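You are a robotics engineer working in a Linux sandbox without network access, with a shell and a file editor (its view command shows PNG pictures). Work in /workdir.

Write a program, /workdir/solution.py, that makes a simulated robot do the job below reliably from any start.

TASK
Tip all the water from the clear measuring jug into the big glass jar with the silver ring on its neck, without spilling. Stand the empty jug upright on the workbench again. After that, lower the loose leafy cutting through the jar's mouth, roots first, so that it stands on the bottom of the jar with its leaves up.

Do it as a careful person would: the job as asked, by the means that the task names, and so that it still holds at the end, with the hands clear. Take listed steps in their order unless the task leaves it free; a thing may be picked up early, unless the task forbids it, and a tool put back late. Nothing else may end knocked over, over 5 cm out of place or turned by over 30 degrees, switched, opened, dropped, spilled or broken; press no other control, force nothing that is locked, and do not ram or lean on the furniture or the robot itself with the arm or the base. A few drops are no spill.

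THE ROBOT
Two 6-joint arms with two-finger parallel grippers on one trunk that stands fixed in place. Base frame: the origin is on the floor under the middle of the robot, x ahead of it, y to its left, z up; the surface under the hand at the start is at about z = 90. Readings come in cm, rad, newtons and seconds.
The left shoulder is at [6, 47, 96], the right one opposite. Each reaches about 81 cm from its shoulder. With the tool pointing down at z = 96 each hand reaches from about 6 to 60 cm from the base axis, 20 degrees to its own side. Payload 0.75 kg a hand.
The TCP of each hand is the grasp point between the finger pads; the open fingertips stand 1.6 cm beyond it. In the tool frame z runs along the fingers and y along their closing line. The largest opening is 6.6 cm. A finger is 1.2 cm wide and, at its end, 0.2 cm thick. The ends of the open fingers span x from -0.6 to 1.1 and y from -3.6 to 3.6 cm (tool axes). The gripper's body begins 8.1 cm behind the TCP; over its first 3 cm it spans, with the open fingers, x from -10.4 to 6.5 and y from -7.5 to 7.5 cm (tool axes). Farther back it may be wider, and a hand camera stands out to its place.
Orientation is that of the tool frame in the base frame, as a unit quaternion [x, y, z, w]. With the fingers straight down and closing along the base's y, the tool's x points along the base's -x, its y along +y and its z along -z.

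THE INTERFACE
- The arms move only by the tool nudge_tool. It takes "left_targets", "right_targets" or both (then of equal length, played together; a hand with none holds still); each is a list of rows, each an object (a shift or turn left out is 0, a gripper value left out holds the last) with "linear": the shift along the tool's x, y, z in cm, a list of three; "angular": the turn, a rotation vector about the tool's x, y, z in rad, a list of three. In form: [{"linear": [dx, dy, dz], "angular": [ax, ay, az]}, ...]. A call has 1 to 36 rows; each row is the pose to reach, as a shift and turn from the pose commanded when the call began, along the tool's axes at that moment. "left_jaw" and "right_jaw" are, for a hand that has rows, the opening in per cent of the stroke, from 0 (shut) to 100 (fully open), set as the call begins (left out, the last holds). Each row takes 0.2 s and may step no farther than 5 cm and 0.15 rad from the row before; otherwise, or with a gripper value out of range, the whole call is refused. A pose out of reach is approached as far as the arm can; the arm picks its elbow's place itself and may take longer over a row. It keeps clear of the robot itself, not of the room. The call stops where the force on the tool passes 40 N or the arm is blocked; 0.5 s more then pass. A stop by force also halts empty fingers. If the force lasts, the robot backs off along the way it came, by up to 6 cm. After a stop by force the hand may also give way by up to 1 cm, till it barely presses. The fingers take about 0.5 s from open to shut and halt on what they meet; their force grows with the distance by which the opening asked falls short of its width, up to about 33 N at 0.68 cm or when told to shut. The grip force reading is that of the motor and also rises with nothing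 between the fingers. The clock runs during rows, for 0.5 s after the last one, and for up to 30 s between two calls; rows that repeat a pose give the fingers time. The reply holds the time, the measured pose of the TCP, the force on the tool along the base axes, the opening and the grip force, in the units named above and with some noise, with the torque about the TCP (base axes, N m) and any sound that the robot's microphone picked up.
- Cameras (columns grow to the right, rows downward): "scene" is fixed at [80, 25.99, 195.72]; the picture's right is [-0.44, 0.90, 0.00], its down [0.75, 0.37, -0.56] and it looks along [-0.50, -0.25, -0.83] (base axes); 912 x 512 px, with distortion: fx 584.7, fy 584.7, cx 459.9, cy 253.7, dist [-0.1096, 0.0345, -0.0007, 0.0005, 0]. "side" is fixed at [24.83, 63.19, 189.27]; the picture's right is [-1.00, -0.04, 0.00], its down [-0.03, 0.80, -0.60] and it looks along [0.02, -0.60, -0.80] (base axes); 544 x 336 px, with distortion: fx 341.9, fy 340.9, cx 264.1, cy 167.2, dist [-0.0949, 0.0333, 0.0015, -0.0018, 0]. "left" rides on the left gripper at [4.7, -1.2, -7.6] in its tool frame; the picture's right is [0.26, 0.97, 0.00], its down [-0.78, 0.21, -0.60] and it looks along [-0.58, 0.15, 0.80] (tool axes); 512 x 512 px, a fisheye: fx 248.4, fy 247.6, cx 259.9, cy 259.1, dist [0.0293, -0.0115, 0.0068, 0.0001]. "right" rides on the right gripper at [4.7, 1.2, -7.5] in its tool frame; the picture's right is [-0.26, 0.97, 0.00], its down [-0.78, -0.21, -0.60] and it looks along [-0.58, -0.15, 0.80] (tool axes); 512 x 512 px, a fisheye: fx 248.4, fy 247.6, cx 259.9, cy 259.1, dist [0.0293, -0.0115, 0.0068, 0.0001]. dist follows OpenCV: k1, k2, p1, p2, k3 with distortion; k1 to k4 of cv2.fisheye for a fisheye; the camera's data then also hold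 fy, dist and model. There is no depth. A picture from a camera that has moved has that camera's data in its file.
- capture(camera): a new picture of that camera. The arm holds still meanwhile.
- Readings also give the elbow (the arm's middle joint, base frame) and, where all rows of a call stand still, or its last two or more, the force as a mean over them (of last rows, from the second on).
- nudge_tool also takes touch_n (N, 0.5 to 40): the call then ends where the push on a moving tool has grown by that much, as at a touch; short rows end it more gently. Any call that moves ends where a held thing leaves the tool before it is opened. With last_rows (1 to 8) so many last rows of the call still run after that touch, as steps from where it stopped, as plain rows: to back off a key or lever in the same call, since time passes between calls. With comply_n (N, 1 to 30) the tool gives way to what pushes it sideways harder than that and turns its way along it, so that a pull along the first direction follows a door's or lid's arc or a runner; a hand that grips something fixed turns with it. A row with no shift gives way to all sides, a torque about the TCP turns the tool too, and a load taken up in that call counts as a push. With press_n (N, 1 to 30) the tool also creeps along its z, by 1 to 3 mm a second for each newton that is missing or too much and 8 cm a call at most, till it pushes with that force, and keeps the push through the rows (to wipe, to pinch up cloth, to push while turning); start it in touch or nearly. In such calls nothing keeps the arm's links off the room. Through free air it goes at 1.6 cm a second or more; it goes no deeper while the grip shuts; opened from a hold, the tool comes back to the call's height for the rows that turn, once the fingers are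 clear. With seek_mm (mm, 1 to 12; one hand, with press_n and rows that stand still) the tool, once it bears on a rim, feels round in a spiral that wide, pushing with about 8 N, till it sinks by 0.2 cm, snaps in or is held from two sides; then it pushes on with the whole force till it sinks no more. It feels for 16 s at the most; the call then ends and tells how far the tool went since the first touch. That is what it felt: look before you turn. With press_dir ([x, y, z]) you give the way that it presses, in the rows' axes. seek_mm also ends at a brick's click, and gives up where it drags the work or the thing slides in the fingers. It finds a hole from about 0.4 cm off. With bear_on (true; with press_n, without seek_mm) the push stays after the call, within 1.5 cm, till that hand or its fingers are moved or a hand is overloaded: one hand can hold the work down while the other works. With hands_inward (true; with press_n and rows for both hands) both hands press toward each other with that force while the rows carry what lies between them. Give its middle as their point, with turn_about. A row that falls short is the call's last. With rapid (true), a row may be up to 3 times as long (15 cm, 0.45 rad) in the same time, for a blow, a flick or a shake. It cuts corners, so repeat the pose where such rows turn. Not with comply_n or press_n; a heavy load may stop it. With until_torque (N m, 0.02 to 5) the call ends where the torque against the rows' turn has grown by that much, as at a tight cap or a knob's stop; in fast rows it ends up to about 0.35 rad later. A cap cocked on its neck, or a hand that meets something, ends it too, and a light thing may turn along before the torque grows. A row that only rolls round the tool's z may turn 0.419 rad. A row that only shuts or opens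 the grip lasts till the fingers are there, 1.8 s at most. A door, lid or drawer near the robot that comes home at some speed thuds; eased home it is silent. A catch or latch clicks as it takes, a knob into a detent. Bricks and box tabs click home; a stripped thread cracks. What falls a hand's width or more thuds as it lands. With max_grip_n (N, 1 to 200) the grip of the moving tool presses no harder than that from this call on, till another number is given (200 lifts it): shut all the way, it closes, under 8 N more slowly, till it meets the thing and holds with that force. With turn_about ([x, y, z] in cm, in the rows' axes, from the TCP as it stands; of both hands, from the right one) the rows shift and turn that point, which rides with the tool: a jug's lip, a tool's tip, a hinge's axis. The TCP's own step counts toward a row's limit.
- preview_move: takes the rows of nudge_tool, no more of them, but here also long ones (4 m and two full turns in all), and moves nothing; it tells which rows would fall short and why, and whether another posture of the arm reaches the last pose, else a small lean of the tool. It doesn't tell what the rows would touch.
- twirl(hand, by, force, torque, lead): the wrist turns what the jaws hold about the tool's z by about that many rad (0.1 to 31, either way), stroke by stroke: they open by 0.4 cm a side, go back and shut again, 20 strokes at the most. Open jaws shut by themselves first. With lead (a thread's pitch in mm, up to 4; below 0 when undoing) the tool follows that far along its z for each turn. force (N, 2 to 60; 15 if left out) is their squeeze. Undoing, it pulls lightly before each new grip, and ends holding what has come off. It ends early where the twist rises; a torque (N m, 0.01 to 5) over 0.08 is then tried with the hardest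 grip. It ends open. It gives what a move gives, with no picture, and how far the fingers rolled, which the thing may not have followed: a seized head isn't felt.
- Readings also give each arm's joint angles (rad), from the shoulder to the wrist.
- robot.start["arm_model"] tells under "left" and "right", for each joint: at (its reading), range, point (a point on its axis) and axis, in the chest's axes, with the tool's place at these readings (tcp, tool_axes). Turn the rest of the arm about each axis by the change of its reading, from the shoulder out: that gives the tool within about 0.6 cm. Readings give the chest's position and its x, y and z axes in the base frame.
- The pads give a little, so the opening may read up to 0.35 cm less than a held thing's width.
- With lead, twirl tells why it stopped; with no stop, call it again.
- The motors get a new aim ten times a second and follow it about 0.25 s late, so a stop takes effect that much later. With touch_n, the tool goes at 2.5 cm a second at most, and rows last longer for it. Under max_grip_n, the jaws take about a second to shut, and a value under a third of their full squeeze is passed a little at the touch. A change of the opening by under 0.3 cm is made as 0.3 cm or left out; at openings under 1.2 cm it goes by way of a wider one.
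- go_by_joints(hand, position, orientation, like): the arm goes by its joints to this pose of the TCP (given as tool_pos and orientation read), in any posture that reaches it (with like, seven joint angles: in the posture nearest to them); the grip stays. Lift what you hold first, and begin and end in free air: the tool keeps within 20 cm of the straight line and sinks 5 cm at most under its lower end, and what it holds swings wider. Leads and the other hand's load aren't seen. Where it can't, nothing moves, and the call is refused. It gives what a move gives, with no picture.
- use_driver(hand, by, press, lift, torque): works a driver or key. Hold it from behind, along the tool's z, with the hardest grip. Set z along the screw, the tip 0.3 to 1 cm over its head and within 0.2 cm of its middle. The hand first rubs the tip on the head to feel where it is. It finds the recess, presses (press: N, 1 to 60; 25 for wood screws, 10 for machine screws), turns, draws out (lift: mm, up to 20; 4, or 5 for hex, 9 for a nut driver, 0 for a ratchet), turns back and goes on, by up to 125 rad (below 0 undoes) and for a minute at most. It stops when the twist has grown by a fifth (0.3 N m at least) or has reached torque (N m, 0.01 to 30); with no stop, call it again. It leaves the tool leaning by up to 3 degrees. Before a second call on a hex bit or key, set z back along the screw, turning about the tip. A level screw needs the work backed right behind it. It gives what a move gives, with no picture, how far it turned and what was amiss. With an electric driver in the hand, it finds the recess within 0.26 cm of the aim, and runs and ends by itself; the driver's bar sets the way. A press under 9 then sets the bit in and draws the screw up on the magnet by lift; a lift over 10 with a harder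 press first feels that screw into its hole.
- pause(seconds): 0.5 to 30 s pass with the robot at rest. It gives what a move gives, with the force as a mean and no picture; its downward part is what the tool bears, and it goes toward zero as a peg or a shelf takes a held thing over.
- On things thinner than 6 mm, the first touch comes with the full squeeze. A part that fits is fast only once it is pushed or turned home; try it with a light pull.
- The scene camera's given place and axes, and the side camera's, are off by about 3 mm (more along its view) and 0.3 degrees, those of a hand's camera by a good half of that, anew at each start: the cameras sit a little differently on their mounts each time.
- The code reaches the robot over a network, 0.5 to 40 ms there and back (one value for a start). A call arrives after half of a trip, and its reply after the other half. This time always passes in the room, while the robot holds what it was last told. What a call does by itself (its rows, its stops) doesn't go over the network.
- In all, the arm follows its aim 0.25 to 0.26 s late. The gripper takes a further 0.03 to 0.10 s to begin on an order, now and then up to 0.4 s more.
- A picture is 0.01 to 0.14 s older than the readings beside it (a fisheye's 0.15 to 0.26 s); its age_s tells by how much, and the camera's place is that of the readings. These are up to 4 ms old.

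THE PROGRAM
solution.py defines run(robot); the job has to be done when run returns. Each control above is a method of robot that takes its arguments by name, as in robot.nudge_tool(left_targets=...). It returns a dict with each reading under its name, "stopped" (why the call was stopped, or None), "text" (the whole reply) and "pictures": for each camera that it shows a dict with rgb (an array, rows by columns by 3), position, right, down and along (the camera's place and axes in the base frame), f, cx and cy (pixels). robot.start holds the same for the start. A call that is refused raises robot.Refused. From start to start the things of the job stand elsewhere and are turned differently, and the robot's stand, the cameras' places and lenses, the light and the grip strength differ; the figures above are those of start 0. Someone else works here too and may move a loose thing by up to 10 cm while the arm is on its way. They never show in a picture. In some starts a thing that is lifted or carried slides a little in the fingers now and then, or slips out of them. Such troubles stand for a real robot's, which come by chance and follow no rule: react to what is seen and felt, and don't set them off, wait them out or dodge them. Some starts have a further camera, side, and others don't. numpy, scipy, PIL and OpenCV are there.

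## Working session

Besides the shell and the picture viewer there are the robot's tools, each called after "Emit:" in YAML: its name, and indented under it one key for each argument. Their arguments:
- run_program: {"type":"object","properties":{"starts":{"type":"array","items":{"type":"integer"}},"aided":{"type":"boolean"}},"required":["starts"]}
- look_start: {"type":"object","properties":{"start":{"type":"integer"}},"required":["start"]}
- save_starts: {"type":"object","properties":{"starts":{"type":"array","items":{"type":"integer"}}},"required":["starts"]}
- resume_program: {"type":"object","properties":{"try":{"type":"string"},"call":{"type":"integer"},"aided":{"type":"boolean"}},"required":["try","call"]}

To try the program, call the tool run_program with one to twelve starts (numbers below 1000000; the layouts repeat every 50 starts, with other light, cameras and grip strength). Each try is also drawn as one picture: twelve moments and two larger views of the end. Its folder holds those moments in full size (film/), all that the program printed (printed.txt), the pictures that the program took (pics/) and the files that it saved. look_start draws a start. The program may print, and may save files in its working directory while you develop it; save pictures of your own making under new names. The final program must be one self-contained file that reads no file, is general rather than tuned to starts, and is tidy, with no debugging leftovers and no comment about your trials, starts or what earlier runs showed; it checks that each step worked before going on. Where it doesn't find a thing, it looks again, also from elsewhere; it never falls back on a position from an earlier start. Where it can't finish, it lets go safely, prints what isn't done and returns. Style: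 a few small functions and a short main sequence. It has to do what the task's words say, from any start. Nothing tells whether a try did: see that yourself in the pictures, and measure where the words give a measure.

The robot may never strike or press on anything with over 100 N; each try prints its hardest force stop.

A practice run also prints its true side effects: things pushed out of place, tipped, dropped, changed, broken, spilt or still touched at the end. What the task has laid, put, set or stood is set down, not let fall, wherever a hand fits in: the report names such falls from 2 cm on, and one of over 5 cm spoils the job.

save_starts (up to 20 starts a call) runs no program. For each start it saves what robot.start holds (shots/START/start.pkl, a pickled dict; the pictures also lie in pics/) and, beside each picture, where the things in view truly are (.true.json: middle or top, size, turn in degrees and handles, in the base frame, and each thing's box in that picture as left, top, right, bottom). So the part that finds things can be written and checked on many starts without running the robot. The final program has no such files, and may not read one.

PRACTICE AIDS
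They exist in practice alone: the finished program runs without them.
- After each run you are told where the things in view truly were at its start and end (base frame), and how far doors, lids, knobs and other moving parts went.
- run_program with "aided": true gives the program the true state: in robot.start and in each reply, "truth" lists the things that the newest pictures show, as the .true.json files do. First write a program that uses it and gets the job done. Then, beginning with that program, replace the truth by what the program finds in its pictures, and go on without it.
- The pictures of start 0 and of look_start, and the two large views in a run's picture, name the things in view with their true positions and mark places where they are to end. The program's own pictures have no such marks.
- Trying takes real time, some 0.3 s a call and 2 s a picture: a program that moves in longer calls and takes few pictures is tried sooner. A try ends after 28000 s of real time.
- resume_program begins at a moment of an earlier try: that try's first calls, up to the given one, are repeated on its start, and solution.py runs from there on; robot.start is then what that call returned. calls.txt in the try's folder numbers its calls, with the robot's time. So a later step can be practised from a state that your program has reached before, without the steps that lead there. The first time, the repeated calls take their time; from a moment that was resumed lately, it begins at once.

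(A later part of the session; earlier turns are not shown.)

```bash
cd /workdir && cut -c1-235 runs/047_start94/log.txt | sed -n '4,42p'; echo; cut -c1-200 runs/047_start178/log.txt | head -16
```

```text
1 n12 t43 plant>survey jar/s:1.00*1.0 jar/l:1.00*0.9 jar/r:0.58*1.0 ev 4.8 | err [-0.26 -0.04 -0.01  4.24] jar [-0.26 -0.04] b [-0.3 -0.2 -0.   2.4 -0.8 -2. ] [-0.3 -0.4 -0.1  2.5  0.5 -0.6]
1 n12 t43 plant>survey jar/s:1.00*1.0 jar/l:1.00*0.8 jar/r:0.58*0.9 cut/s:0.90*1.0 cut/l:0.82*1.0 cut/r:0.99*1.0 ev 4.4 | err [-0.03  0.26  0.    0.4 ] jar [ 0.05 -0.01] b [-0.3 -0.2  0.   2.  -0.8 -2.1] [-0.4 -0.2 -0.2  1.4  0.3  0.6]
  plan cutting 0.0 ('left', array([ 0.7 , -1.25, 21.03]), 2, -155)
  plan cutting 0.19 ('right', array([ 0.79, -0.29, 21.37]), 22, 140)
2 n18 t81 plant>fetch>turn_round>grip jar/s:1.00*1.0 jar/l:0.99*0.8 jar/r:0.57*0.8 cut/s:0.89*1.0 cut/l:0.82*1.0 cut/r:1.00*0.7 ev 3.8 | err [-0.28 -0.01  0.08 -0.58] jar [ 0.15 -0.07] b [-0.5 -0.4  0.2  2.  -0.8 -2.8] [-0.9  0.7 -0.4 
3 n24 t87 plant>fetch>turn_round>grip jar/s:1.00*1.0 jar/l:0.96*0.9 jar/r:0.25*0.6 cut/s:0.86*1.0 cut/l:0.83*1.0 cut/r:1.00*0.6 ev 3.6 | err [-0.12  0.11  0.02 -0.15] jar [ 0.03 -0.04] b [-0.5 -0.3  0.1  1.9 -0.7 -2.4] [-0.7  0.7 -0.4 
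4 n29 t90 plant>fetch>turn_round>grip jar/s:1.00*1.0 jar/l:1.00*0.9 jar/r:0.32*0.5 cut/s:0.86*1.0 cut/l:0.81*1.0 cut/r:1.00*0.6 ev 3.5 | err [-0.07  0.09  0.01  0.04] jar [0.02 0.01] b [-0.4 -0.3  0.1  2.  -0.7 -2.4] [-0.7  0.7 -0.4 -1
5 n35 t96 plant>fetch>turn_round>grip jar/s:1.00*1.0 jar/l:1.00*0.9 jar/r:0.50*0.5 cut/s:0.86*1.0 cut/l:0.78*1.0 cut/r:1.00*0.5 ev 3.4 | err [-0.24 -0.21  0.05 -0.39] jar [0.12 0.04] b [-0.4 -0.3  0.1  2.1 -0.7 -2.8] [-1.1  0.9 -0.5 -2
  release cutting est z 0.58 true -0.20000000000000284 tilt 1 Fz [-2.4, -1.5, -6.0, -0.2, -5.5, -4.4, -0.1]
  !! moved 41 pothos cutting [42.8, -11.8, 103.9] 139.0 -> [42.9, -11.5, 103.9] 138.0 tilt 0
6 n53 t125 plant>fetch>turn_round>survey jar/s:1.00*1.0 jar/l:0.99*0.9 jar/r:0.62*0.9 cut/s:0.93*1.0 cut/l:0.84*1.0 cut/r:0.97*0.7 ev 4.3 | err [-0.06  0.21 -0.02 -0.31] jar [-0.04 -0.06] b [-0.4 -0.3  0.1  1.9 -0.8 -2.3] [-0.5  0.  -0
  plan cutting 0.62 ('left', array([ 0.89, -0.52, 21.21]), 12, 158)
7 n59 t150 plant>fetch>grip jar/s:1.00*1.0 jar/r:0.59*0.9 cut/s:0.94*1.0 cut/l:1.00*0.6 cut/r:1.00*0.6 ev 3.6 | err [-0.1   0.34 -0.01 -0.58] jar [-0.13 -0.16] b [-0.1  0.8  0.  -3.3  0.3 -2.9] [-0.5 -0.  -0.4  1.3  0.4  0.7]
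8 n64 t154 plant>fetch>grip jar/s:1.00*1.0 jar/r:0.62*1.0 cut/s:0.93*1.0 cut/l:1.00*0.6 cut/r:1.00*0.6 ev 3.3 | err [-0.2   0.42  0.01  0.15] jar [-0.14 -0.26] b [-0.   0.8  0.  -3.2  0.6 -3.1] [-0.5 -0.  -0.4  1.4  0.5  0.7]
9 n69 t158 plant>fetch>grip jar/s:1.00*1.0 jar/r:0.64*0.9 cut/s:0.92*1.0 cut/l:1.00*0.5 cut/r:1.00*0.6 ev 3.3 | err [-0.22  0.39 -0.    0.33] jar [-0.06 -0.23] b [-0.   0.8 -0.  -3.1  0.8 -3. ] [-0.5 -0.1 -0.4  1.4  0.5  0.7]
10 n75 t163 plant>fetch>grip jar/s:1.00*1.0 jar/r:0.61*0.9 cut/s:0.90*1.0 cut/l:1.00*0.5 cut/r:1.00*0.6 ev 3.2 | err [-0.2   0.43  0.    0.28] jar [-0.11 -0.26] b [ 0.   0.8 -0.1 -3.   0.9 -3.1] [-0.5 -0.1 -0.3  1.4  0.5  0.5]
11 n83 t172 plant>fetch jar/s:1.00*1.0 cut/s:0.91*1.0 cut/l:1.00*0.4 cut/r:0.90*0.8 ev 3.3 | tilt 3 true [ -8.8  -23.88   5.14] err [-0.05  0.03 -0.19] was [-0.45 -0.99  0.23] rot [-1. -0. -1.] w 0.0 b [ 0.4  0.6 -0.1 -1.2  2.  -2.9]
  plan cutting 0.93 ('left', array([ 0.56, -0.41, 21.22]), 13, 150)
12 n90 t188 plant>fetch jar/s:1.00*1.0 jar/r:0.68*1.0 cut/s:0.89*1.0 cut/l:0.95*0.4 cut/r:0.96*0.6 ev 3.1 | tilt 3 true [ -8.73 -23.81   5.91] err [0.43 0.59 0.16] was [ 0.1  -0.04 -0.23] rot [-2. -1. -0.] w 0.0 b [ 0.4  0.8 -0.1 -1.8 
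13 n95 t194 plant>fetch jar/s:1.00*1.0 jar/r:0.57*1.0 cut/s:0.90*1.0 cut/l:0.96*0.4 cut/r:0.94*1.0 ev 3.8 | tilt 2 true [ -4.44 -11.87  16.96] err [0.34 0.47 0.59] was [0.57 1.07 0.06] rot [ 0.  0. -0.] w 0.0 b [ 0.   0.8 -0.2 -1.6  1.
14 n100 t199 plant>fetch jar/s:1.00*1.0 jar/r:0.67*1.0 cut/s:0.89*1.0 cut/l:0.95*0.4 cut/r:0.87*1.0 ev 3.5 | tilt 1 true [-0.15 -0.24 20.24] err [0.62 0.75 0.89] was [0.88 0.96 0.48] rot [ 0. -0. -0.] w 0.0 b [-0.2  0.8 -0.1 -1.4  1.  
15 n104 t201 plant jar/s:1.00*1.0 jar/r:0.70*1.0 cut/s:0.90*1.0 cut/l:1.00*0.4 cut/r:0.86*1.0 ev 3.5 | tilt 1 true [-0.16 -0.23 20.24] err [0.5  0.6  0.91] was [0.58 0.75 0.9 ] rot [ 1. -0. -1.] w 0.0 b [-0.2  0.7 -0.1 -1.3  1.  -3.6]
16 n111 t207 plant jar/s:0.97*1.0 jar/r:0.71*1.0 cut/s:0.87*1.0 cut/l:0.95*0.4 cut/r:0.94*1.0 ev 3.7 | tilt 1 true [-0.48 -0.73 18.15] err [0.56 0.75 0.88] was [0.37 0.56 0.94] rot [ 0. -0. -1.] w 0.0 b [-0.2  0.8 -0.1 -1.5  0.9 -3.6]
17 n118 t212 plant jar/s:0.99*1.0 jar/r:0.58*1.0 cut/s:0.91*1.0 cut/l:0.95*0.4 cut/r:0.95*1.0 ev 3.8 | tilt 1 true [-0.7  -1.07 17.68] err [0.6  0.81 0.78] was [0.64 0.87 0.75] rot [-0. -0. -0.] w 0.0 b [-0.3  0.9 -0.1 -1.5  0.9 -3.5]
  !! moved 120 big mason jar [47.4, 14.9, 98.7] 167.0 -> [47.0, 14.7, 98.9] 167.0 tilt 3
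18 n124 t217 plant jar/s:0.98*1.0 jar/r:0.54*1.0 cut/s:0.87*1.0 cut/l:0.99*0.4 cut/r:0.91*1.0 ev 3.6 | tilt 2 true [-0.97 -0.71 17.68] err [0.69 0.65 0.47] was [1.82 1.06 0.56] rot [ 2. -0. -2.] w 0.0 b [-0.3  0.9 -0.1 -1.9  1.4 -4. ]
  !! moved 125 big mason jar [47.0, 14.7, 98.9] 167.0 -> [47.4, 14.9, 98.7] 166.0 tilt 0
19 n129 t221 plant jar/s:0.96*1.0 jar/r:0.60*1.0 cut/s:0.92*1.0 cut/l:0.98*0.4 cut/r:0.88*1.0 ev 3.6 | tilt 1 true [-1.09 -0.35 18.89] err [0.58 0.79 0.86] was [-0.25  0.24  0.64] rot [ 0. -0. -1.] w 0.0 b [-0.5  0.9 -0.2 -2.2  0.3 -3.
20 n136 t227 plant jar/s:0.96*1.0 jar/r:0.54*1.0 cut/s:0.87*1.0 cut/l:0.99*0.4 cut/r:0.93*1.0 ev 3.7 | tilt 2 true [-0.49 -0.69 17.63] err [0.6  0.49 0.8 ] was [0.55 0.34 0.85] rot [ 1.  1. -2.] w 0.0 b [-0.6  1.  -0.2 -2.6  0.1 -3.8]
21 n143 t232 plant jar/s:1.00*1.0 jar/r:0.53*1.0 cut/s:0.86*1.0 cut/l:1.00*0.4 cut/r:0.90*1.0 ev 3.6 | tilt 1 true [-0.59 -1.21 17.51] err [0.61 0.98 0.83] was [0.71 1.02 0.79] rot [-0. -0. -2.] w 0.0 b [-0.6  1.1 -0.2 -2.7  0.1 -3.9]
22 n149 t237 plant jar/s:0.98*1.0 jar/r:0.59*1.0 cut/s:0.85*1.0 cut/l:1.00*0.4 cut/r:0.89*1.0 ev 3.6 | tilt 2 true [-0.69 -0.87 17.61] err [0.77 0.79 0.79] was [0.96 0.78 0.71] rot [ 0.  0. -2.] w 0.0 b [-0.7  1.2 -0.2 -3.2  0.1 -3.7]
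23 n154 t241 plant jar/s:0.98*1.0 jar/r:0.61*1.0 cut/s:0.92*1.0 cut/l:0.94*0.4 cut/r:0.88*1.0 ev 3.6 | tilt 2 true [-1.17 -0.13 18.99] err [0.8  0.58 0.78] was [0.71 0.29 0.76] rot [ 1.  1. -1.] w 0.0 b [-0.7  1.2 -0.2 -3.1 -0.  -3.6]
24 n161 t247 plant jar/s:0.97*1.0 jar/r:0.61*1.0 cut/s:0.85*1.0 cut/l:0.97*0.4 cut/r:0.90*1.0 ev 3.6 | tilt 2 true [-0.72 -0.88 17.9 ] err [0.66 0.43 0.83] was [0.55 0.28 0.84] rot [ 2.  1. -1.] w 0.0 b [-0.7  1.2 -0.2 -3.4 -0.1 -3.5]
25 n168 t252 plant jar/s:0.97*1.0 jar/r:0.53*1.0 cut/s:0.87*1.0 cut/l:0.97*0.4 cut/r:0.89*1.0 ev 3.6 | tilt 2 true [-0.68 -1.44 17.71] err [0.52 0.99 0.82] was [0.44 1.15 0.82] rot [-0. -1. -1.] w 0.0 b [-0.8  1.2 -0.2 -3.3 -0.3 -3.3]
  !! moved 170 big mason jar [47.2, 14.8, 98.8] 166.0 -> [46.9, 14.6, 98.9] 166.0 tilt 4
26 n174 t257 plant jar/s:0.94*1.0 jar/r:0.49*1.0 cut/s:0.87*1.0 cut/l:0.92*0.4 cut/r:0.90*1.0 ev 3.5 | tilt 3 true [-1.1  -1.21 17.71] err [0.86 0.89 0.45] was [2.03 1.73 0.52] rot [ 1. -0. -2.] w 0.0 b [-0.7  1.2 -0.2 -3.3  0.4 -3.8]
  !! moved 175 big mason jar [46.9, 14.5, 98.9] 166.0 -> [47.4, 14.8, 98.7] 165.0 tilt 0
27 n179 t261 plant jar/s:0.97*1.0 jar/r:0.58*1.0 cut/s:0.89*1.0 cut/l:0.97*0.4 cut/r:0.89*1.0 ev 3.6 | tilt 2 true [-1.26 -0.48 18.02] err [0.75 0.69 0.76] was [-0.36 -0.09  0.62] rot [ 0.  1. -1.] w 0.0 b [-0.9  1.2 -0.2 -3.2 -0.8 -3.
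28 n186 t267 plant jar/s:0.99*1.0 jar/r:0.58*1.0 cut/s:0.91*1.0 cut/l:0.98*0.4 cut/r:0.89*1.0 ev 3.6 | tilt 2 true [ 0.22 -0.56 18.01] err [0.45 0.56 0.87] was [0.29 0.4  0.92] rot [ 1. -0. -2.] w 0.0 b [-0.9  1.2 -0.2 -3.3 -1.  -3.2]

0 n8 t12 pour>survey jar/s:1.00*1.0 jar/l:1.00*1.0 jar/r:0.81*1.0 ev 5.3 | err [ 0.21  0.32  0.   -0.25] jar [0.21 0.32] b [-0.3  0.3 -0.  -1.5 -0.7  1.7] [-0.1  0.3 -0.1 -2.   0.3  2.3]
0 n8 t12 pour>survey jar/s:1.00*1.0 jar/l:0.99*1.0 jar/r:0.80*1.0 cut/s:0.97*1.0 cut/l:0.93*1.0 cut/r:0.99*1.0 ev 5.0 | err [ 0.11 -0.33 -0.03 -0.95] jar [0.32 0.04] b [-0.2  0.4  0.  -2.3 -0.9  2.5] 
3 n24 t98 let_go jar/s:0.78*0.5 jar/l:1.00*1.0 jar/r:1.00*0.6 ev 3.7 | err [-0.27  0.64 -0.03  0.47] jar [-0.27  0.64] b [ 0.  -0.2 -0.2  0.9 -1.1  3.8] [-0.1  0.1  0.  -1.3  1.3  2.4]
3 n24 t98 let_go jar/s:0.40*0.5 jar/l:1.00*1.0 jar/r:1.00*0.7 cut/s:1.00*1.0 cut/l:0.99*0.5 cut/r:0.97*1.0 ev 4.1 | err [ 0.36 -0.23 -0.   -1.26] jar [0.16 0.42] b [-0.  -0.4 -0.2  0.9 -1.7  2.8] [-0.
4 n30 t128 pour>survey jar/s:1.00*1.0 jar/l:0.97*1.0 jar/r:0.76*1.0 ev 5.2 | err [0.12 0.33 0.01 0.89] jar [0.12 0.33] b [-0.2  0.2 -0.1 -1.5 -0.9  1.6] [-0.4  0.2  0.1 -1.8  0.4  2. ]
4 n30 t128 pour>survey jar/s:1.00*1.0 jar/l:0.97*1.0 jar/r:0.75*1.0 jug/s:0.91*0.3 jug/l:0.66*1.0 jug/r:0.55*0.9 ev 2.1 | err [-0.04  0.44 -0.01 -1.24] jar [0.03 0.07] b [-0.   0.4 -0.6 -1.5 -0.7  2.2
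4 n30 t128 pour>survey jar/s:1.00*1.0 jar/l:0.97*1.0 jar/r:0.74*1.0 cut/s:0.99*1.0 cut/l:0.93*1.0 cut/r:1.00*1.0 ev 5.0 | err [ 0.22 -0.28 -0.03 -1.01] jar [0.28 0.06] b [-0.2  0.4 -0.2 -2.3 -0.8  2.5
5 n34 t159 plant>survey jar/s:1.00*1.0 jar/l:0.94*1.0 jar/r:0.82*1.0 ev 5.3 | err [ 0.24  0.22  0.   -0.77] jar [0.24 0.22] b [-0.3  0.4 -0.1 -1.8 -0.6  2.2] [-0.4  0.1 -0.  -1.7  0.7  2.1]
5 n34 t159 plant>survey jar/s:1.00*1.0 jar/l:0.94*1.0 jar/r:0.81*1.0 cut/s:0.99*1.0 cut/l:0.93*1.0 cut/r:1.00*1.0 ev 5.0 | err [ 0.16 -0.32 -0.02 -1.23] jar [0.29 0.07] b [-0.3  0.5  0.  -2.2 -0.8  2.
  plan cutting 0.3 ('left', array([ 0.83, -0.27, 21.21]), 12, 80)
6 n41 t192 plant>fetch>grip jar/s:1.00*1.0 jar/r:0.73*0.8 cut/s:0.92*0.6 cut/l:0.98*0.6 cut/r:0.99*1.0 ev 3.6 | err [ 0.19 -0.48 -0.02 -0.7 ] jar [0.45 0.24] b [ 0.  -0.8  0.1  3.4  0.4  2.2] [-0.5 -0
7 n47 t197 plant>fetch>grip jar/s:1.00*1.0 jar/r:0.69*0.6 cut/s:0.90*0.3 cut/l:0.99*0.6 cut/r:0.99*1.0 ev 3.0 | err [ 0.16 -0.56 -0.02 -0.92] jar [0.44 0.25] b [ 0.1 -0.8  0.1  3.5  0.6  2.4] [-0.5 -0
8 n52 t200 plant>fetch>grip jar/s:1.00*1.0 jar/r:0.67*0.5 cut/s:1.00*0.2 cut/l:1.00*0.5 cut/r:1.00*1.0 ev 2.9 | err [ 0.18 -0.54 -0.02 -0.85] jar [0.39 0.28] b [ 0.1 -0.9  0.1  3.5  0.7  2.2] [-0.5 -0
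9 n58 t206 plant>fetch>grip jar/s:1.00*1.0 jar/r:0.66*0.5 cut/s:1.00*0.1 cut/l:1.00*0.5 cut/r:1.00*1.0 ev 2.7 | err [ 0.14 -0.52 -0.04 -0.8 ] jar [0.37 0.23] b [ 0.1 -0.9  0.1  3.7  0.7  2.3] [-0.5 -0
10 n65 t214 plant>fetch jar/s:1.00*1.0 cut/s:0.00*0.1 cut/l:1.00*0.4 cut/r:0.97*1.0 ev 2.2 | tilt 2 true [ -2.98 -20.23   5.96] err [ 0.08  0.46 -0.34] was [-0.65 -0.05 -0.21] rot [-0. -0.  2.] w 0.14
  plan cutting 0.51 ('left', array([ 0.64, -0.49, 21.19]), 13, 80)
```

```bash
cd /workdir && ls && cat mk.sh && wc -l src/* && diff -r src src_v11
```

```text
__pycache__
crop.py
dev
final_v1.py
final_v2.py
mk.sh
pics
runs
shots
solution.py
src
src_v1
src_v10
src_v11
src_v2
src_v3
src_v4
src_v5
src_v6
src_v7
src_v8
src_v9
start0
tab.py
#!/bin/bash
# mk.sh [0|1|final]
cd /workdir
if [ "$1" = final ]; then cat src/*.py > solution.py; else (cat src/*.py; echo "CHEAT=$1; MODE='$2'"; cat dev/h.py) > solution.py; fi
python -m py_compile solution.py && wc -l solution.py
   80 src/a_geometry.py
  119 src/b_things.py
  213 src/c_vision.py
   83 src/d_kinematics.py
   98 src/e_arm.py
  127 src/f_scene.py
  208 src/g_plan.py
  314 src/h_steps.py
 1242 total
diff -r src/a_geometry.py src_v11/a_geometry.py
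13a14
> from scipy.optimize import least_squares
diff -r src/g_plan.py src_v11/g_plan.py
154,157c154,156
< # a plan that hides them from the fixed camera keeps the share `blind` of its score. `parallax` weighs the angle
< # between two views by the axis that it turns about: upright stems are placed only by views from different sides.
< Job = namedtuple("Job", "thing grasps loose_grasps ways carry key watched blind parallax")
< POUR = Job(JUG, handle_grasps(), top_grasps(), pour_ways, 14, 18, JUG.lines.points, 1.0, (1, 1, 1))
---
> # a plan that hides them from the fixed camera keeps the share `blind` of its score.
> Job = namedtuple("Job", "thing grasps loose_grasps ways carry key watched blind")
> POUR = Job(JUG, handle_grasps(), top_grasps(), pour_ways, 14, 18, JUG.lines.points, 1.0)
159c158
<             np.vstack([curve(stem[:4], 0.6) for stem in STEMS]), 0.2, (0, 0, 2.2))
---
>             np.vstack([curve(stem[:4], 0.6) for stem in STEMS]), 0.2)
183c182
< def lookout(scene, arm, points, parallax, hiding, busy):
---
> def lookout(scene, arm, points, hiding, busy):
193c192
<     crossing = np.minimum(norm(np.cross(eyes[:, :3, 3] - target, fixed) * parallax, axis=1) / distance, 1)
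---
>     crossing = norm(np.cross(eyes[:, :3, 3] - target, fixed), axis=1) / distance
diff -r src/h_steps.py src_v11/h_steps.py
155c155
<     scene.travel(other, lookout(scene, other, points, job.parallax, working[job.key], busy))
---
>     scene.travel(other, lookout(scene, other, points, working[job.key], busy))
```

```bash
cd /workdir && cat src/a_geometry.py src/b_things.py src/c_vision.py
```

```text
"""Pour the jug into the jar, stand the jug down again, then stand the cutting in the jar.

Things are found by fitting line models to the pictures. Grasps and paths are chosen with a
model of the arm. Units are cm and rad; a pose is a 4 x 4 matrix in the base frame.
"""
from collections import namedtuple
from itertools import product

import cv2
import numpy as np
from numpy.linalg import inv, norm
from scipy import ndimage
from scipy.interpolate import CubicSpline
from scipy.spatial.transform import Rotation

DEG = np.pi / 180
BENCH = 90.0


class Trouble(Exception):
    """A step could not be done."""


# ---------------------------------------------------------------- poses

def shift(x=0.0, y=0.0, z=0.0):
    offset = np.stack(np.broadcast_arrays(x, y, z), -1)
    pose = np.tile(np.eye(4), offset.shape[:-1] + (1, 1))
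    pose[..., :3, 3] = offset
    return pose


def turn(axis, angle):
    i, j = {"x": (1, 2), "y": (2, 0), "z": (0, 1)}[axis]
    pose = np.tile(np.eye(4), np.shape(angle) + (1, 1))
    pose[..., i, i] = pose[..., j, j] = np.cos(angle)
    pose[..., j, i] = np.sin(angle)
    pose[..., i, j] = -np.sin(angle)
    return pose


def from_vector(vector):
    """The pose for a shift and a rotation vector."""
    vector = np.asarray(vector, float)
    pose = shift(*vector[..., :3].T)
    pose[..., :3, :3] = Rotation.from_rotvec(vector[..., 3:]).as_matrix()
    return pose


def to_vector(pose):
    return np.concatenate([pose[..., :3, 3], Rotation.from_matrix(pose[..., :3, :3]).as_rotvec()], -1)


def place(pose, points):
    """Points (n x 3) moved by one pose or by each of several."""
    return points @ np.swapaxes(pose[..., :3, :3], -1, -2) + pose[..., None, :3, 3]


def heading(pose):
    return np.arctan2(pose[1, 0], pose[0, 0])


def lean(pose):
    return np.arccos(np.clip(pose[2, 2], -1, 1))


def standing(x, y, yaw=0.0):
    """The pose of something upright on the bench."""
    return shift(x, y, BENCH) @ turn("z", yaw)


def upright(pose):
    return standing(*pose[:2, 3], heading(pose))


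def grid(*axes):
    """Every combination of the values, as one flat array for each axis."""
    return [a.ravel() for a in np.meshgrid(*axes, indexing="ij")]


# ---------------------------------------------------------------- the things

def curve(knots, spacing):
    knots = np.array(knots, float)
    run = np.r_[0, np.cumsum(norm(np.diff(knots, axis=0), axis=1))]
    return CubicSpline(run, knots, bc_type="natural")(np.linspace(0, run[-1], int(run[-1] / spacing) + 1))


def circle(radius, z, count, span=np.pi):
    angle = np.linspace(-span, span, count, endpoint=False) + span / count
    radius = radius(abs(angle)) if callable(radius) else radius
    return np.c_[radius * np.cos(angle), radius * np.sin(angle), np.full(count, z)]


def blob(centre, radius):
    """A round patch, as three short wide lines that cross."""
    return [(centre + np.outer([-0.15, 0.15], radius * axis), radius) for axis in np.eye(3)]


class Lines:
    """Lines, given as (points, half width), that stand out in one channel by about `contrast`. Edges have no width."""

    def __init__(self, channel, contrast, *lines):
        self.channel, self.contrast = channel, contrast
        self.points = np.vstack([points for points, _ in lines])
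        steps = np.vstack([np.gradient(points, axis=0) for points, _ in lines])
        self.ahead = self.points + 0.2 * steps / norm(steps, axis=1)[:, None]
        self.radius = np.concatenate([np.full(len(points), radius) for points, radius in lines])


class Thing:
    """`lines` give its pose, `core` its place at any yaw, `patches` confirm it, `balls` are its bulk.

    `outline` gives finer lines for an eye at a known place in the thing's frame.
    `play` is how far it may shift and turn in the fingers, by its own axes.
    `plain` is the least support that a right fit has in its clearest picture, and in that of a hand that holds it.
    A `heavy` thing keeps shut fingers apart and is felt when it is set down.
    """

    def __init__(self, name, lines, core, patches, balls, yaws, outline=None, play=None, plain=0.8, heavy=False):
        self.name, self.lines, self.core, self.patches, self.yaws = name, lines, core, patches, yaws
        self.outline, self.play, self.plain, self.heavy = outline or (lambda eye: lines), np.array(play), plain, heavy
        self.balls = np.vstack([np.c_[np.atleast_2d(p), np.full(len(np.atleast_2d(p)), r)] for p, r in balls])


def wall_radius(z):
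    return 4.85 + 0.075 * z


def rod_edges(points, radii, eye):
    across = np.cross(np.gradient(points, axis=0), points - eye)
    across *= norm(across * radii, axis=1, keepdims=True) / np.sum(across ** 2, 1, keepdims=True)
    return (points + across, 0), (points - across, 0)


def jug_outline(eye):
    """The rim, the two sides, the near half of the foot and the handle."""
    facing = np.arctan2(eye[1], eye[0])
    spread = np.arccos(np.clip(wall_radius(eye[2]) / np.hypot(*eye[:2]), -0.9, 0.9))
    heights = np.linspace(1, 11.5, 22)
    side = np.c_[wall_radius(heights), 0 * heights, heights]
    sides = [(place(pose, side), 0) for pose in turn("z", facing + np.array([-spread, spread]))]
    middle, span = (facing, spread) if eye[2] > 0 else (facing + np.pi, np.pi - spread)
    foot = place(turn("z", middle), circle(4.7, 0.1, 30, span))
    return Lines("grey", 0.06, *rod_edges(circle(rim_radius, JUG_HEIGHT, 48), 0.22, eye), *sides, (foot, 0),
                 *rod_edges(HANDLE, [0.52, 1.05, 0.52], eye))


def jar_outline(eye):
    """The flat top of the ring, which looks narrower where it is seen at a slant."""
    ring = circle(3.97, JAR_HEIGHT, 48)
    across = np.cross(np.gradient(ring, axis=0), ring - eye)
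    return Lines("grey", 0.2, (ring, 0.36 * norm(across[:, :2], axis=1) / norm(across, axis=1)))


def rim_radius(angle):
    """The jug's rim, by the angle from its handle; the spout lies opposite."""
    return np.interp(angle / DEG, [120, 135, 147, 155, 162, 168, 174, 180],
                     [5.86, 5.9, 6.01, 6.25, 6.57, 6.9, 7.05, 7.08])


JUG_HEIGHT, JAR_HEIGHT, JAR_FLOOR = 14.45, 17.4, 0.4
LIP = np.array([-7.05, 0.0, JUG_HEIGHT])
HANDLE = curve([[6.3, 0, 13.7], [7.3, 0, 13.7], [8.4, 0, 13.4], [9.25, 0, 12.6], [9.62, 0, 11.3], [9.55, 0, 9],
                [9.42, 0, 6], [9.3, 0, 3.5]], 0.45)
HANDLE_TOP = curve([[6.6, 0, 13.6], [7.6, 0, 13.55], [8.7, 0, 13.2]], 0.3)
STEMS = [
    [[0.21, 0.45, 2.5], [0.66, 0.32, 7], [0.82, -0.05, 12], [0.39, -0.32, 17], [-0.06, -0.63, 21], [-0.29, -0.8, 23.5]],
    [[0.89, 0.05, 2.5], [0.89, 0.07, 7.3], [0.33, 0.31, 11.9], [-0.66, -0.61, 16.35], [-2.05, -1.49, 19.15],
     [-4.11, -3.17, 23.1]],
    [[-0.57, -0.07, 2.5], [-0.5, -0.04, 7], [-0.78, -0.46, 12], [-1.74, -1.2, 16], [-3.06, -1.71, 18.2],
     [-4.48, -2.07, 19.26], [-7.98, -2.57, 20.2], [-12.18, -3.21, 21.2]]]
LEAVES = np.array([[0.1, -0.8, 25.3], [-5.8, -5.4, 25.3]])
ROOTS = np.array([0.08, -0.1])
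ALL_YAWS = np.arange(0, 360, 6) * DEG

JUG = Thing("jug",
            Lines("grey", 0.06, (circle(rim_radius, JUG_HEIGHT, 90), 0.1), (HANDLE_TOP, 1.0)),
            Lines("grey", 0.06, (circle(5.9, JUG_HEIGHT, 36), 0.1)),
            Lines("grey", 0.1, (HANDLE_TOP, 1.0), *blob([0, 0, 1.5], 5.0)),
            [(circle(3.8, 12.6, 10), 2.3), (circle(3.2, 7.5, 8), 2.4), (circle(2.8, 2.0, 8), 2.2),
             ([-6, 0, 13.6], 1.2), (curve([[8, 0, 13], [9.5, 0, 11], [9.4, 0, 4]], 2.2), 1.3)],
            ALL_YAWS, jug_outline, play=[0.2, 0.3, 0.3] + [3 * DEG] * 3, plain=0.42, heavy=True)
JAR = Thing("jar",
            Lines("grey", 0.3, (circle(3.97, JAR_HEIGHT, 48), 0.36)),
            Lines("grey", 0.3, (circle(3.97, JAR_HEIGHT, 24), 0.36)),
            Lines("green", 0.03, *blob([0, 0, 1.5], 5.0)),
            [(circle(3.3, 16.3, 12), 1.2), (circle(2.5, 12.5, 8), 2.5), ([[0, 0, 8], [0, 0, 4]], 5.0)],
            [0.0], jar_outline)
CUTTING = Thing("cutting",
                Lines("green", 0.05, *[(curve(stem, 0.6), 0.2) for stem in STEMS]),
                Lines("green", 0.05, (curve([[0.2, 0.15, 4], [0.1, -0.05, 13]], 0.7), 0.8), *blob([0, 0, 2], 3.0)),
                Lines("green", 0.08, *blob([0, 0, 2], 3.0), *blob(LEAVES[0], 1.8), *blob(LEAVES[1], 2.8)),
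                [([0, 0, 2], 3.0), (curve([[0, 0, 6], [0.2, -0.05, 13], [-0.1, -0.55, 22]], 2.5), 1.2),
                 (curve(STEMS[1][3:], 2), 0.6), (curve(STEMS[2][3:], 1.8), 0.6),
                 (LEAVES[0], 2.0), (LEAVES[1], 2.9)],
                ALL_YAWS, play=[0.25, 0.25, 0.9, 3 * DEG, 3 * DEG, 6 * DEG])


# ---------------------------------------------------------------- seeing

class Frame:
    """A pose that a fit may correct: parent, pivot, a correction within `doubt`, then offset."""

    def __init__(self, pivot, doubt, parent=None, offset=np.eye(4)):
        self.pivot, self.doubt, self.parent, self.offset = pivot, np.array(doubt), parent, offset
        self.error = np.zeros(6)

    def chain(self):
        return [self] + (self.parent.chain() if self.parent else [])

    def pose(self, errors=None):
        error = errors[self] if errors else self.error
        own = self.pivot @ from_vector(error * self.doubt) @ self.offset
        return self.parent.pose(errors) @ own if self.parent else own


def camera_pose(picture):
    axes = Rotation.from_matrix(np.array([picture[k] for k in ("right", "down", "along")], float).T)
    return from_vector(np.r_[picture["position"], axes.as_rotvec()])


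def unhidden(eye, points, balls):
    """Which points no ball hides from the eye."""
    balls = balls[norm(balls[:, :3] - eye, axis=1) > balls[:, 3] + 0.5]
    distance = norm(points - eye, axis=1)[:, None]
    along = (points - eye) / distance @ (balls[:, :3] - eye).T
    hit = np.sum((balls[:, :3] - eye) ** 2, 1) - along ** 2 < (0.9 * balls[:, 3]) ** 2
    return ~np.any(hit & (along > 0) & (along < distance), 1)


class View:
    """A picture and its camera's frame; `balls` are the robot's parts, which hide what lies behind them."""

    def __init__(self, picture, frame, balls):
        self.frame, self.size = frame, np.array(picture["rgb"].shape[1::-1])
        self.focal = np.array([picture["f"], picture.get("fy", picture["f"])])
        self.centre = np.array([picture["cx"], picture["cy"]])
        self.dist = np.r_[picture.get("dist", []), np.zeros(5)]
        self.fisheye = picture.get("model") == "fisheye"
        self.balls = place_balls(inv(frame.pose()), balls)
        rgb = cv2.GaussianBlur(picture["rgb"].astype(np.float32), (0, 0), 0.8 if self.fisheye else 0.65)
        grey = rgb.mean(2)
        green = (rgb[..., 1] - (rgb[..., 0] + rgb[..., 2]) / 2) / (cv2.blur(grey, (7, 7)) + 25)
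        grey = np.log(grey + 15)
        self.maps = {"grey": grey, "green": green, "slope": 2 * np.dstack(np.gradient(grey)[::-1])}

    def pixels(self, points):
        """The pixels of points given in the camera's frame."""
        k, x, y, z = self.dist, points[..., 0], points[..., 1], points[..., 2]
        if self.fisheye:
            off = np.hypot(x, y) + 1e-9
            angle = np.arctan2(off, z)
            scale = angle * np.polyval([k[3], k[2], k[1], k[0], 1], angle ** 2) / off
            u, v = x * scale, y * scale
        else:
            x, y = x / z, y / z
            r2 = x * x + y * y
            scale = np.polyval([k[4], k[1], k[0], 1], r2)
            u = x * scale + 2 * k[2] * x * y + k[3] * (r2 + 2 * x * x)
            v = y * scale + 2 * k[3] * x * y + k[2] * (r2 + 2 * y * y)
        return np.stack([u, v], -1) * self.focal + self.centre

    def sees(self, points):
        """Which points, given in the camera's frame, lie in the picture and are not hidden."""
        pixel, distance = self.pixels(points), norm(points, axis=-1)
        inside = np.all((pixel > 4) & (pixel < self.size - 5), -1) & (points[:, 2] > 0.52 * distance)
        return inside & unhidden(np.zeros(3), points, self.balls)

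    def trace(self, lines, local):
        """Pixels, normals and half widths of lines at poses given in the camera's frame."""
        points = place(local, lines.points)
        pixel = self.pixels(points)
        step = self.pixels(place(local, lines.ahead)) - pixel
        normal = step[..., ::-1] * [1, -1] / (norm(step, axis=-1, keepdims=True) + 1e-9)
        return pixel, normal, lines.radius * self.focal[0] / norm(points, axis=-1)

    def ridge(self, lines, pixel, normal, width, flanks=(1, -1)):
        """How a band of that half width stands out from both its sides, or an edge of none; 1 is a plain line."""
        def at(offset, channel=lines.channel):
            where = (pixel + normal * offset[..., None]).astype(np.float32)
            return cv2.remap(self.maps[channel], where, None, cv2.INTER_LINEAR, borderMode=cv2.BORDER_REPLICATE)
        if not width.any():
            slope = at(width, "slope").view(np.complex64)[..., 0] * (normal @ [1, -1j])
            return (abs(slope.real) - abs(slope.imag)) / lines.contrast
        middle, flank = (at(0.6 * width) + at(-0.6 * width) + at(0 * width)) / 3, 1.15 * width + 1.7
        return (middle - np.maximum(at(flanks[0] * flank), at(flanks[1] * flank))) / lines.contrast

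    def support(self, lines, poses):
        """For each pose, the share of the lines that the picture bears out."""
        parts = np.array_split(inv(self.frame.pose()) @ poses, len(poses) // 3000 + 1)
        return np.concatenate([np.clip(self.ridge(lines, *self.trace(lines, p)), -0.4, 1).mean(1) for p in parts])


def free_flanks(pixel, normal, width):
    """How many flank widths off, to either side of each band, no other band lies."""
    steps = np.outer([1, -1], [1, 1.6, 2.2, 2.8, 3.4])
    apart = (pixel + (steps[..., None] * (1.15 * width + 1.7))[..., None] * normal)[..., None, :] - pixel
    across = np.sum(apart * normal, -1)
    covered = np.any((abs(across) < width + 1.2) & (np.sum(apart ** 2, -1) - across ** 2 < (1.7 * width) ** 2), -1)
    return np.take_along_axis(steps, covered.argmin(1), 1)


def likeness(thing, view, poses):
    """How much the picture looks like the thing at each pose."""
    return 0.7 * view.support(thing.lines, poses) + 0.3 * view.support(thing.patches, poses)


def candidates(thing, view):
    """The likeliest poses in one picture of a thing that stands on the bench."""
    xs, ys = np.arange(16, 70, 0.3), np.arange(-60, 60, 0.3)
    spots = standing(*grid(xs, ys))
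    shown = view.sees(place(inv(view.frame.pose()), spots[:, :3, 3] + thing.core.points.mean(0)))
    if not shown.any():
        return []
    score = np.full(len(spots), -1.0)
    score[shown] = view.support(thing.core, spots[shown])
    score = score.reshape(len(xs), len(ys))
    peaks = np.argwhere(score == ndimage.maximum_filter(score, 9))
    near, best = np.arange(-0.9, 1, 0.225), []
    for i, j in peaks[np.argsort(-score[tuple(peaks.T)])[:6]]:
        poses = standing(*grid(xs[i] + near, ys[j] + near, thing.yaws))
        like = likeness(thing, view, poses)
        best.append((like.max(), poses[like.argmax()]))
    return [pose for _, pose in sorted(best, key=lambda pair: -pair[0])[:2]]


class Sight:
    """One thing in one view, with the marks where the picture has its lines."""

    def __init__(self, view, thing, frame):
        self.view, self.frame = view, frame
        self.lines = thing.outline(inv(self.local())[:3, 3])
        self.marks, self.support, self.shown = None, 0.0, 0.0

    def local(self, errors=None):
        return inv(self.view.frame.pose(errors)) @ self.frame.pose(errors)

    def slopes(self, frames):
        """The lines' pixels, and how they move with each error of the frames."""
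        steps = 1e-3 * np.eye(6 * len(frames) + 1)[:, 1:]
        errors = {frame: frame.error + steps[:, 6 * i:6 * i + 6] for i, frame in enumerate(frames)}
        pixel = self.view.pixels(place(self.local(errors), self.lines.points))
        return pixel[0], np.moveaxis(pixel[1:] - pixel[0], 0, -1) / 1e-3

    def match(self, frames, spread):
        """Look round the lines for the best match that errors of covariance `spread` allow."""
        points, ahead = place(self.local(), self.lines.points), place(self.local(), self.lines.ahead)
        shown = self.view.sees(points) & (norm(np.cross(ahead, points), axis=1) > 0.07 * norm(points, axis=1))
        self.marks, self.support, self.shown = None, 0.0, shown.mean()
        if shown.sum() < 12:
            return
        pixel, normal, width = (part[shown] for part in self.view.trace(self.lines, self.local()))
        sways = self.slopes(frames)[1][shown] @ np.linalg.cholesky(spread)
        sways = sways @ np.linalg.svd(np.vstack(sways), False)[2][:6].T
        reach = int(np.clip(3 * norm(sways, axis=2).max(), 10, 56))
        offsets = np.transpose(grid(*[np.arange(-reach, reach + 1)] * 2))
        flanks = free_flanks(pixel, normal, width)
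        ridges = np.clip(self.view.ridge(self.lines, pixel + offsets[:, None], normal, width, flanks), 0, 1)
        best, chance = best_sway(ridges.reshape(2 * reach + 1, 2 * reach + 1, -1).astype(np.float32), sways)
        near = pixel + sways @ best + np.linspace(-1, 1, 7)[:, None, None] * normal * (1.2 + width[:, None] / 4)
        profile = self.view.ridge(self.lines, near, normal, width, flanks)
        weight = np.clip(profile.max(0), 0, 1)
        self.support = (weight.mean() - chance) / (1.001 - chance)
        if self.support > 0.42:
            self.marks = shown, near[profile.argmax(0), np.arange(len(pixel))], normal, weight / (1 + width / 4)

    def equations(self, frames):
        """Weighted equations that pull the lines onto their marks; the edges of clear things weigh less."""
        shown, marks, normal, weight = self.marks
        pixel, slopes = self.slopes(frames)
        miss = np.sum((marks - pixel[shown]) * normal, -1)
        weight = weight / np.sqrt(1 + np.minimum(miss * weight, 4 * np.median(abs(miss)) + 3) ** 2)
        weight *= 1 if self.lines.radius.any() else 0.35
        return np.einsum("nik,ni,n->nk", slopes[shown], normal, weight), miss * weight


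def best_sway(ridges, sways):
    """The mix of sways that lays the lines on the highest ridges round them, and the score of mere chance."""
    rng, middle, each = np.random.default_rng(0), len(ridges) // 2, np.arange(len(sways))
    size = norm(sways, axis=(0, 1)) / np.sqrt(len(sways))
    tried = 1.3 * rng.standard_normal((int(min(60 * np.prod(1 + size / 1.5), 16000)), len(size)))
    for slack in 3, 2, 1, 0:
        wide = cv2.dilate(ridges, np.ones((2 * slack + 1, 2 * slack + 1)))
        column, row = np.clip(np.rint(tried @ sways.transpose(1, 2, 0)).astype(int) + middle, 0, 2 * middle)
        top = tried[np.argsort(0.003 * np.sum(tried ** 2, 1) - wide[column, row, each].mean(1))[:60]]
        jitter = np.linspace(0, 1, 40)[:, None, None] * np.minimum(0.7 * slack / size, 0.7)
        tried = np.vstack(top + jitter * rng.standard_normal((40,) + top.shape))
    return top[0], cv2.dilate(ridges, np.ones((2, 2))).mean()


def fit(sights):
    """Correct the frames of cameras and things together, till the things' lines lie on the pictures."""
    frames = list(dict.fromkeys(f for s in sights for f in s.view.frame.chain() + s.frame.chain()))

    def system(chosen):
        parts = [sight.equations(frames) for sight in chosen if sight.marks]
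        rows = np.vstack([np.eye(6 * len(frames))] + [rows for rows, _ in parts])
        sides = np.concatenate([-frame.error for frame in frames] + [sides for _, sides in parts])
        return rows.T @ rows, rows.T @ sides

    for sight in sights:
        sight.match(frames, np.eye(6 * len(frames)))
        sight.marks = None
    sights = sorted((s for s in sights if s.support > 0.3), key=lambda s: (1 - s.support) / s.shown)
    for scale, sight in product((1, 0.3), sights):
        sight.match(frames, scale ** 2 * inv(system([s for s in sights if s is not sight])[0]))
        for _ in range(3):
            for frame, step in zip(frames, np.linalg.solve(*system(sights)).reshape(-1, 6)):
                frame.error = frame.error + step
```

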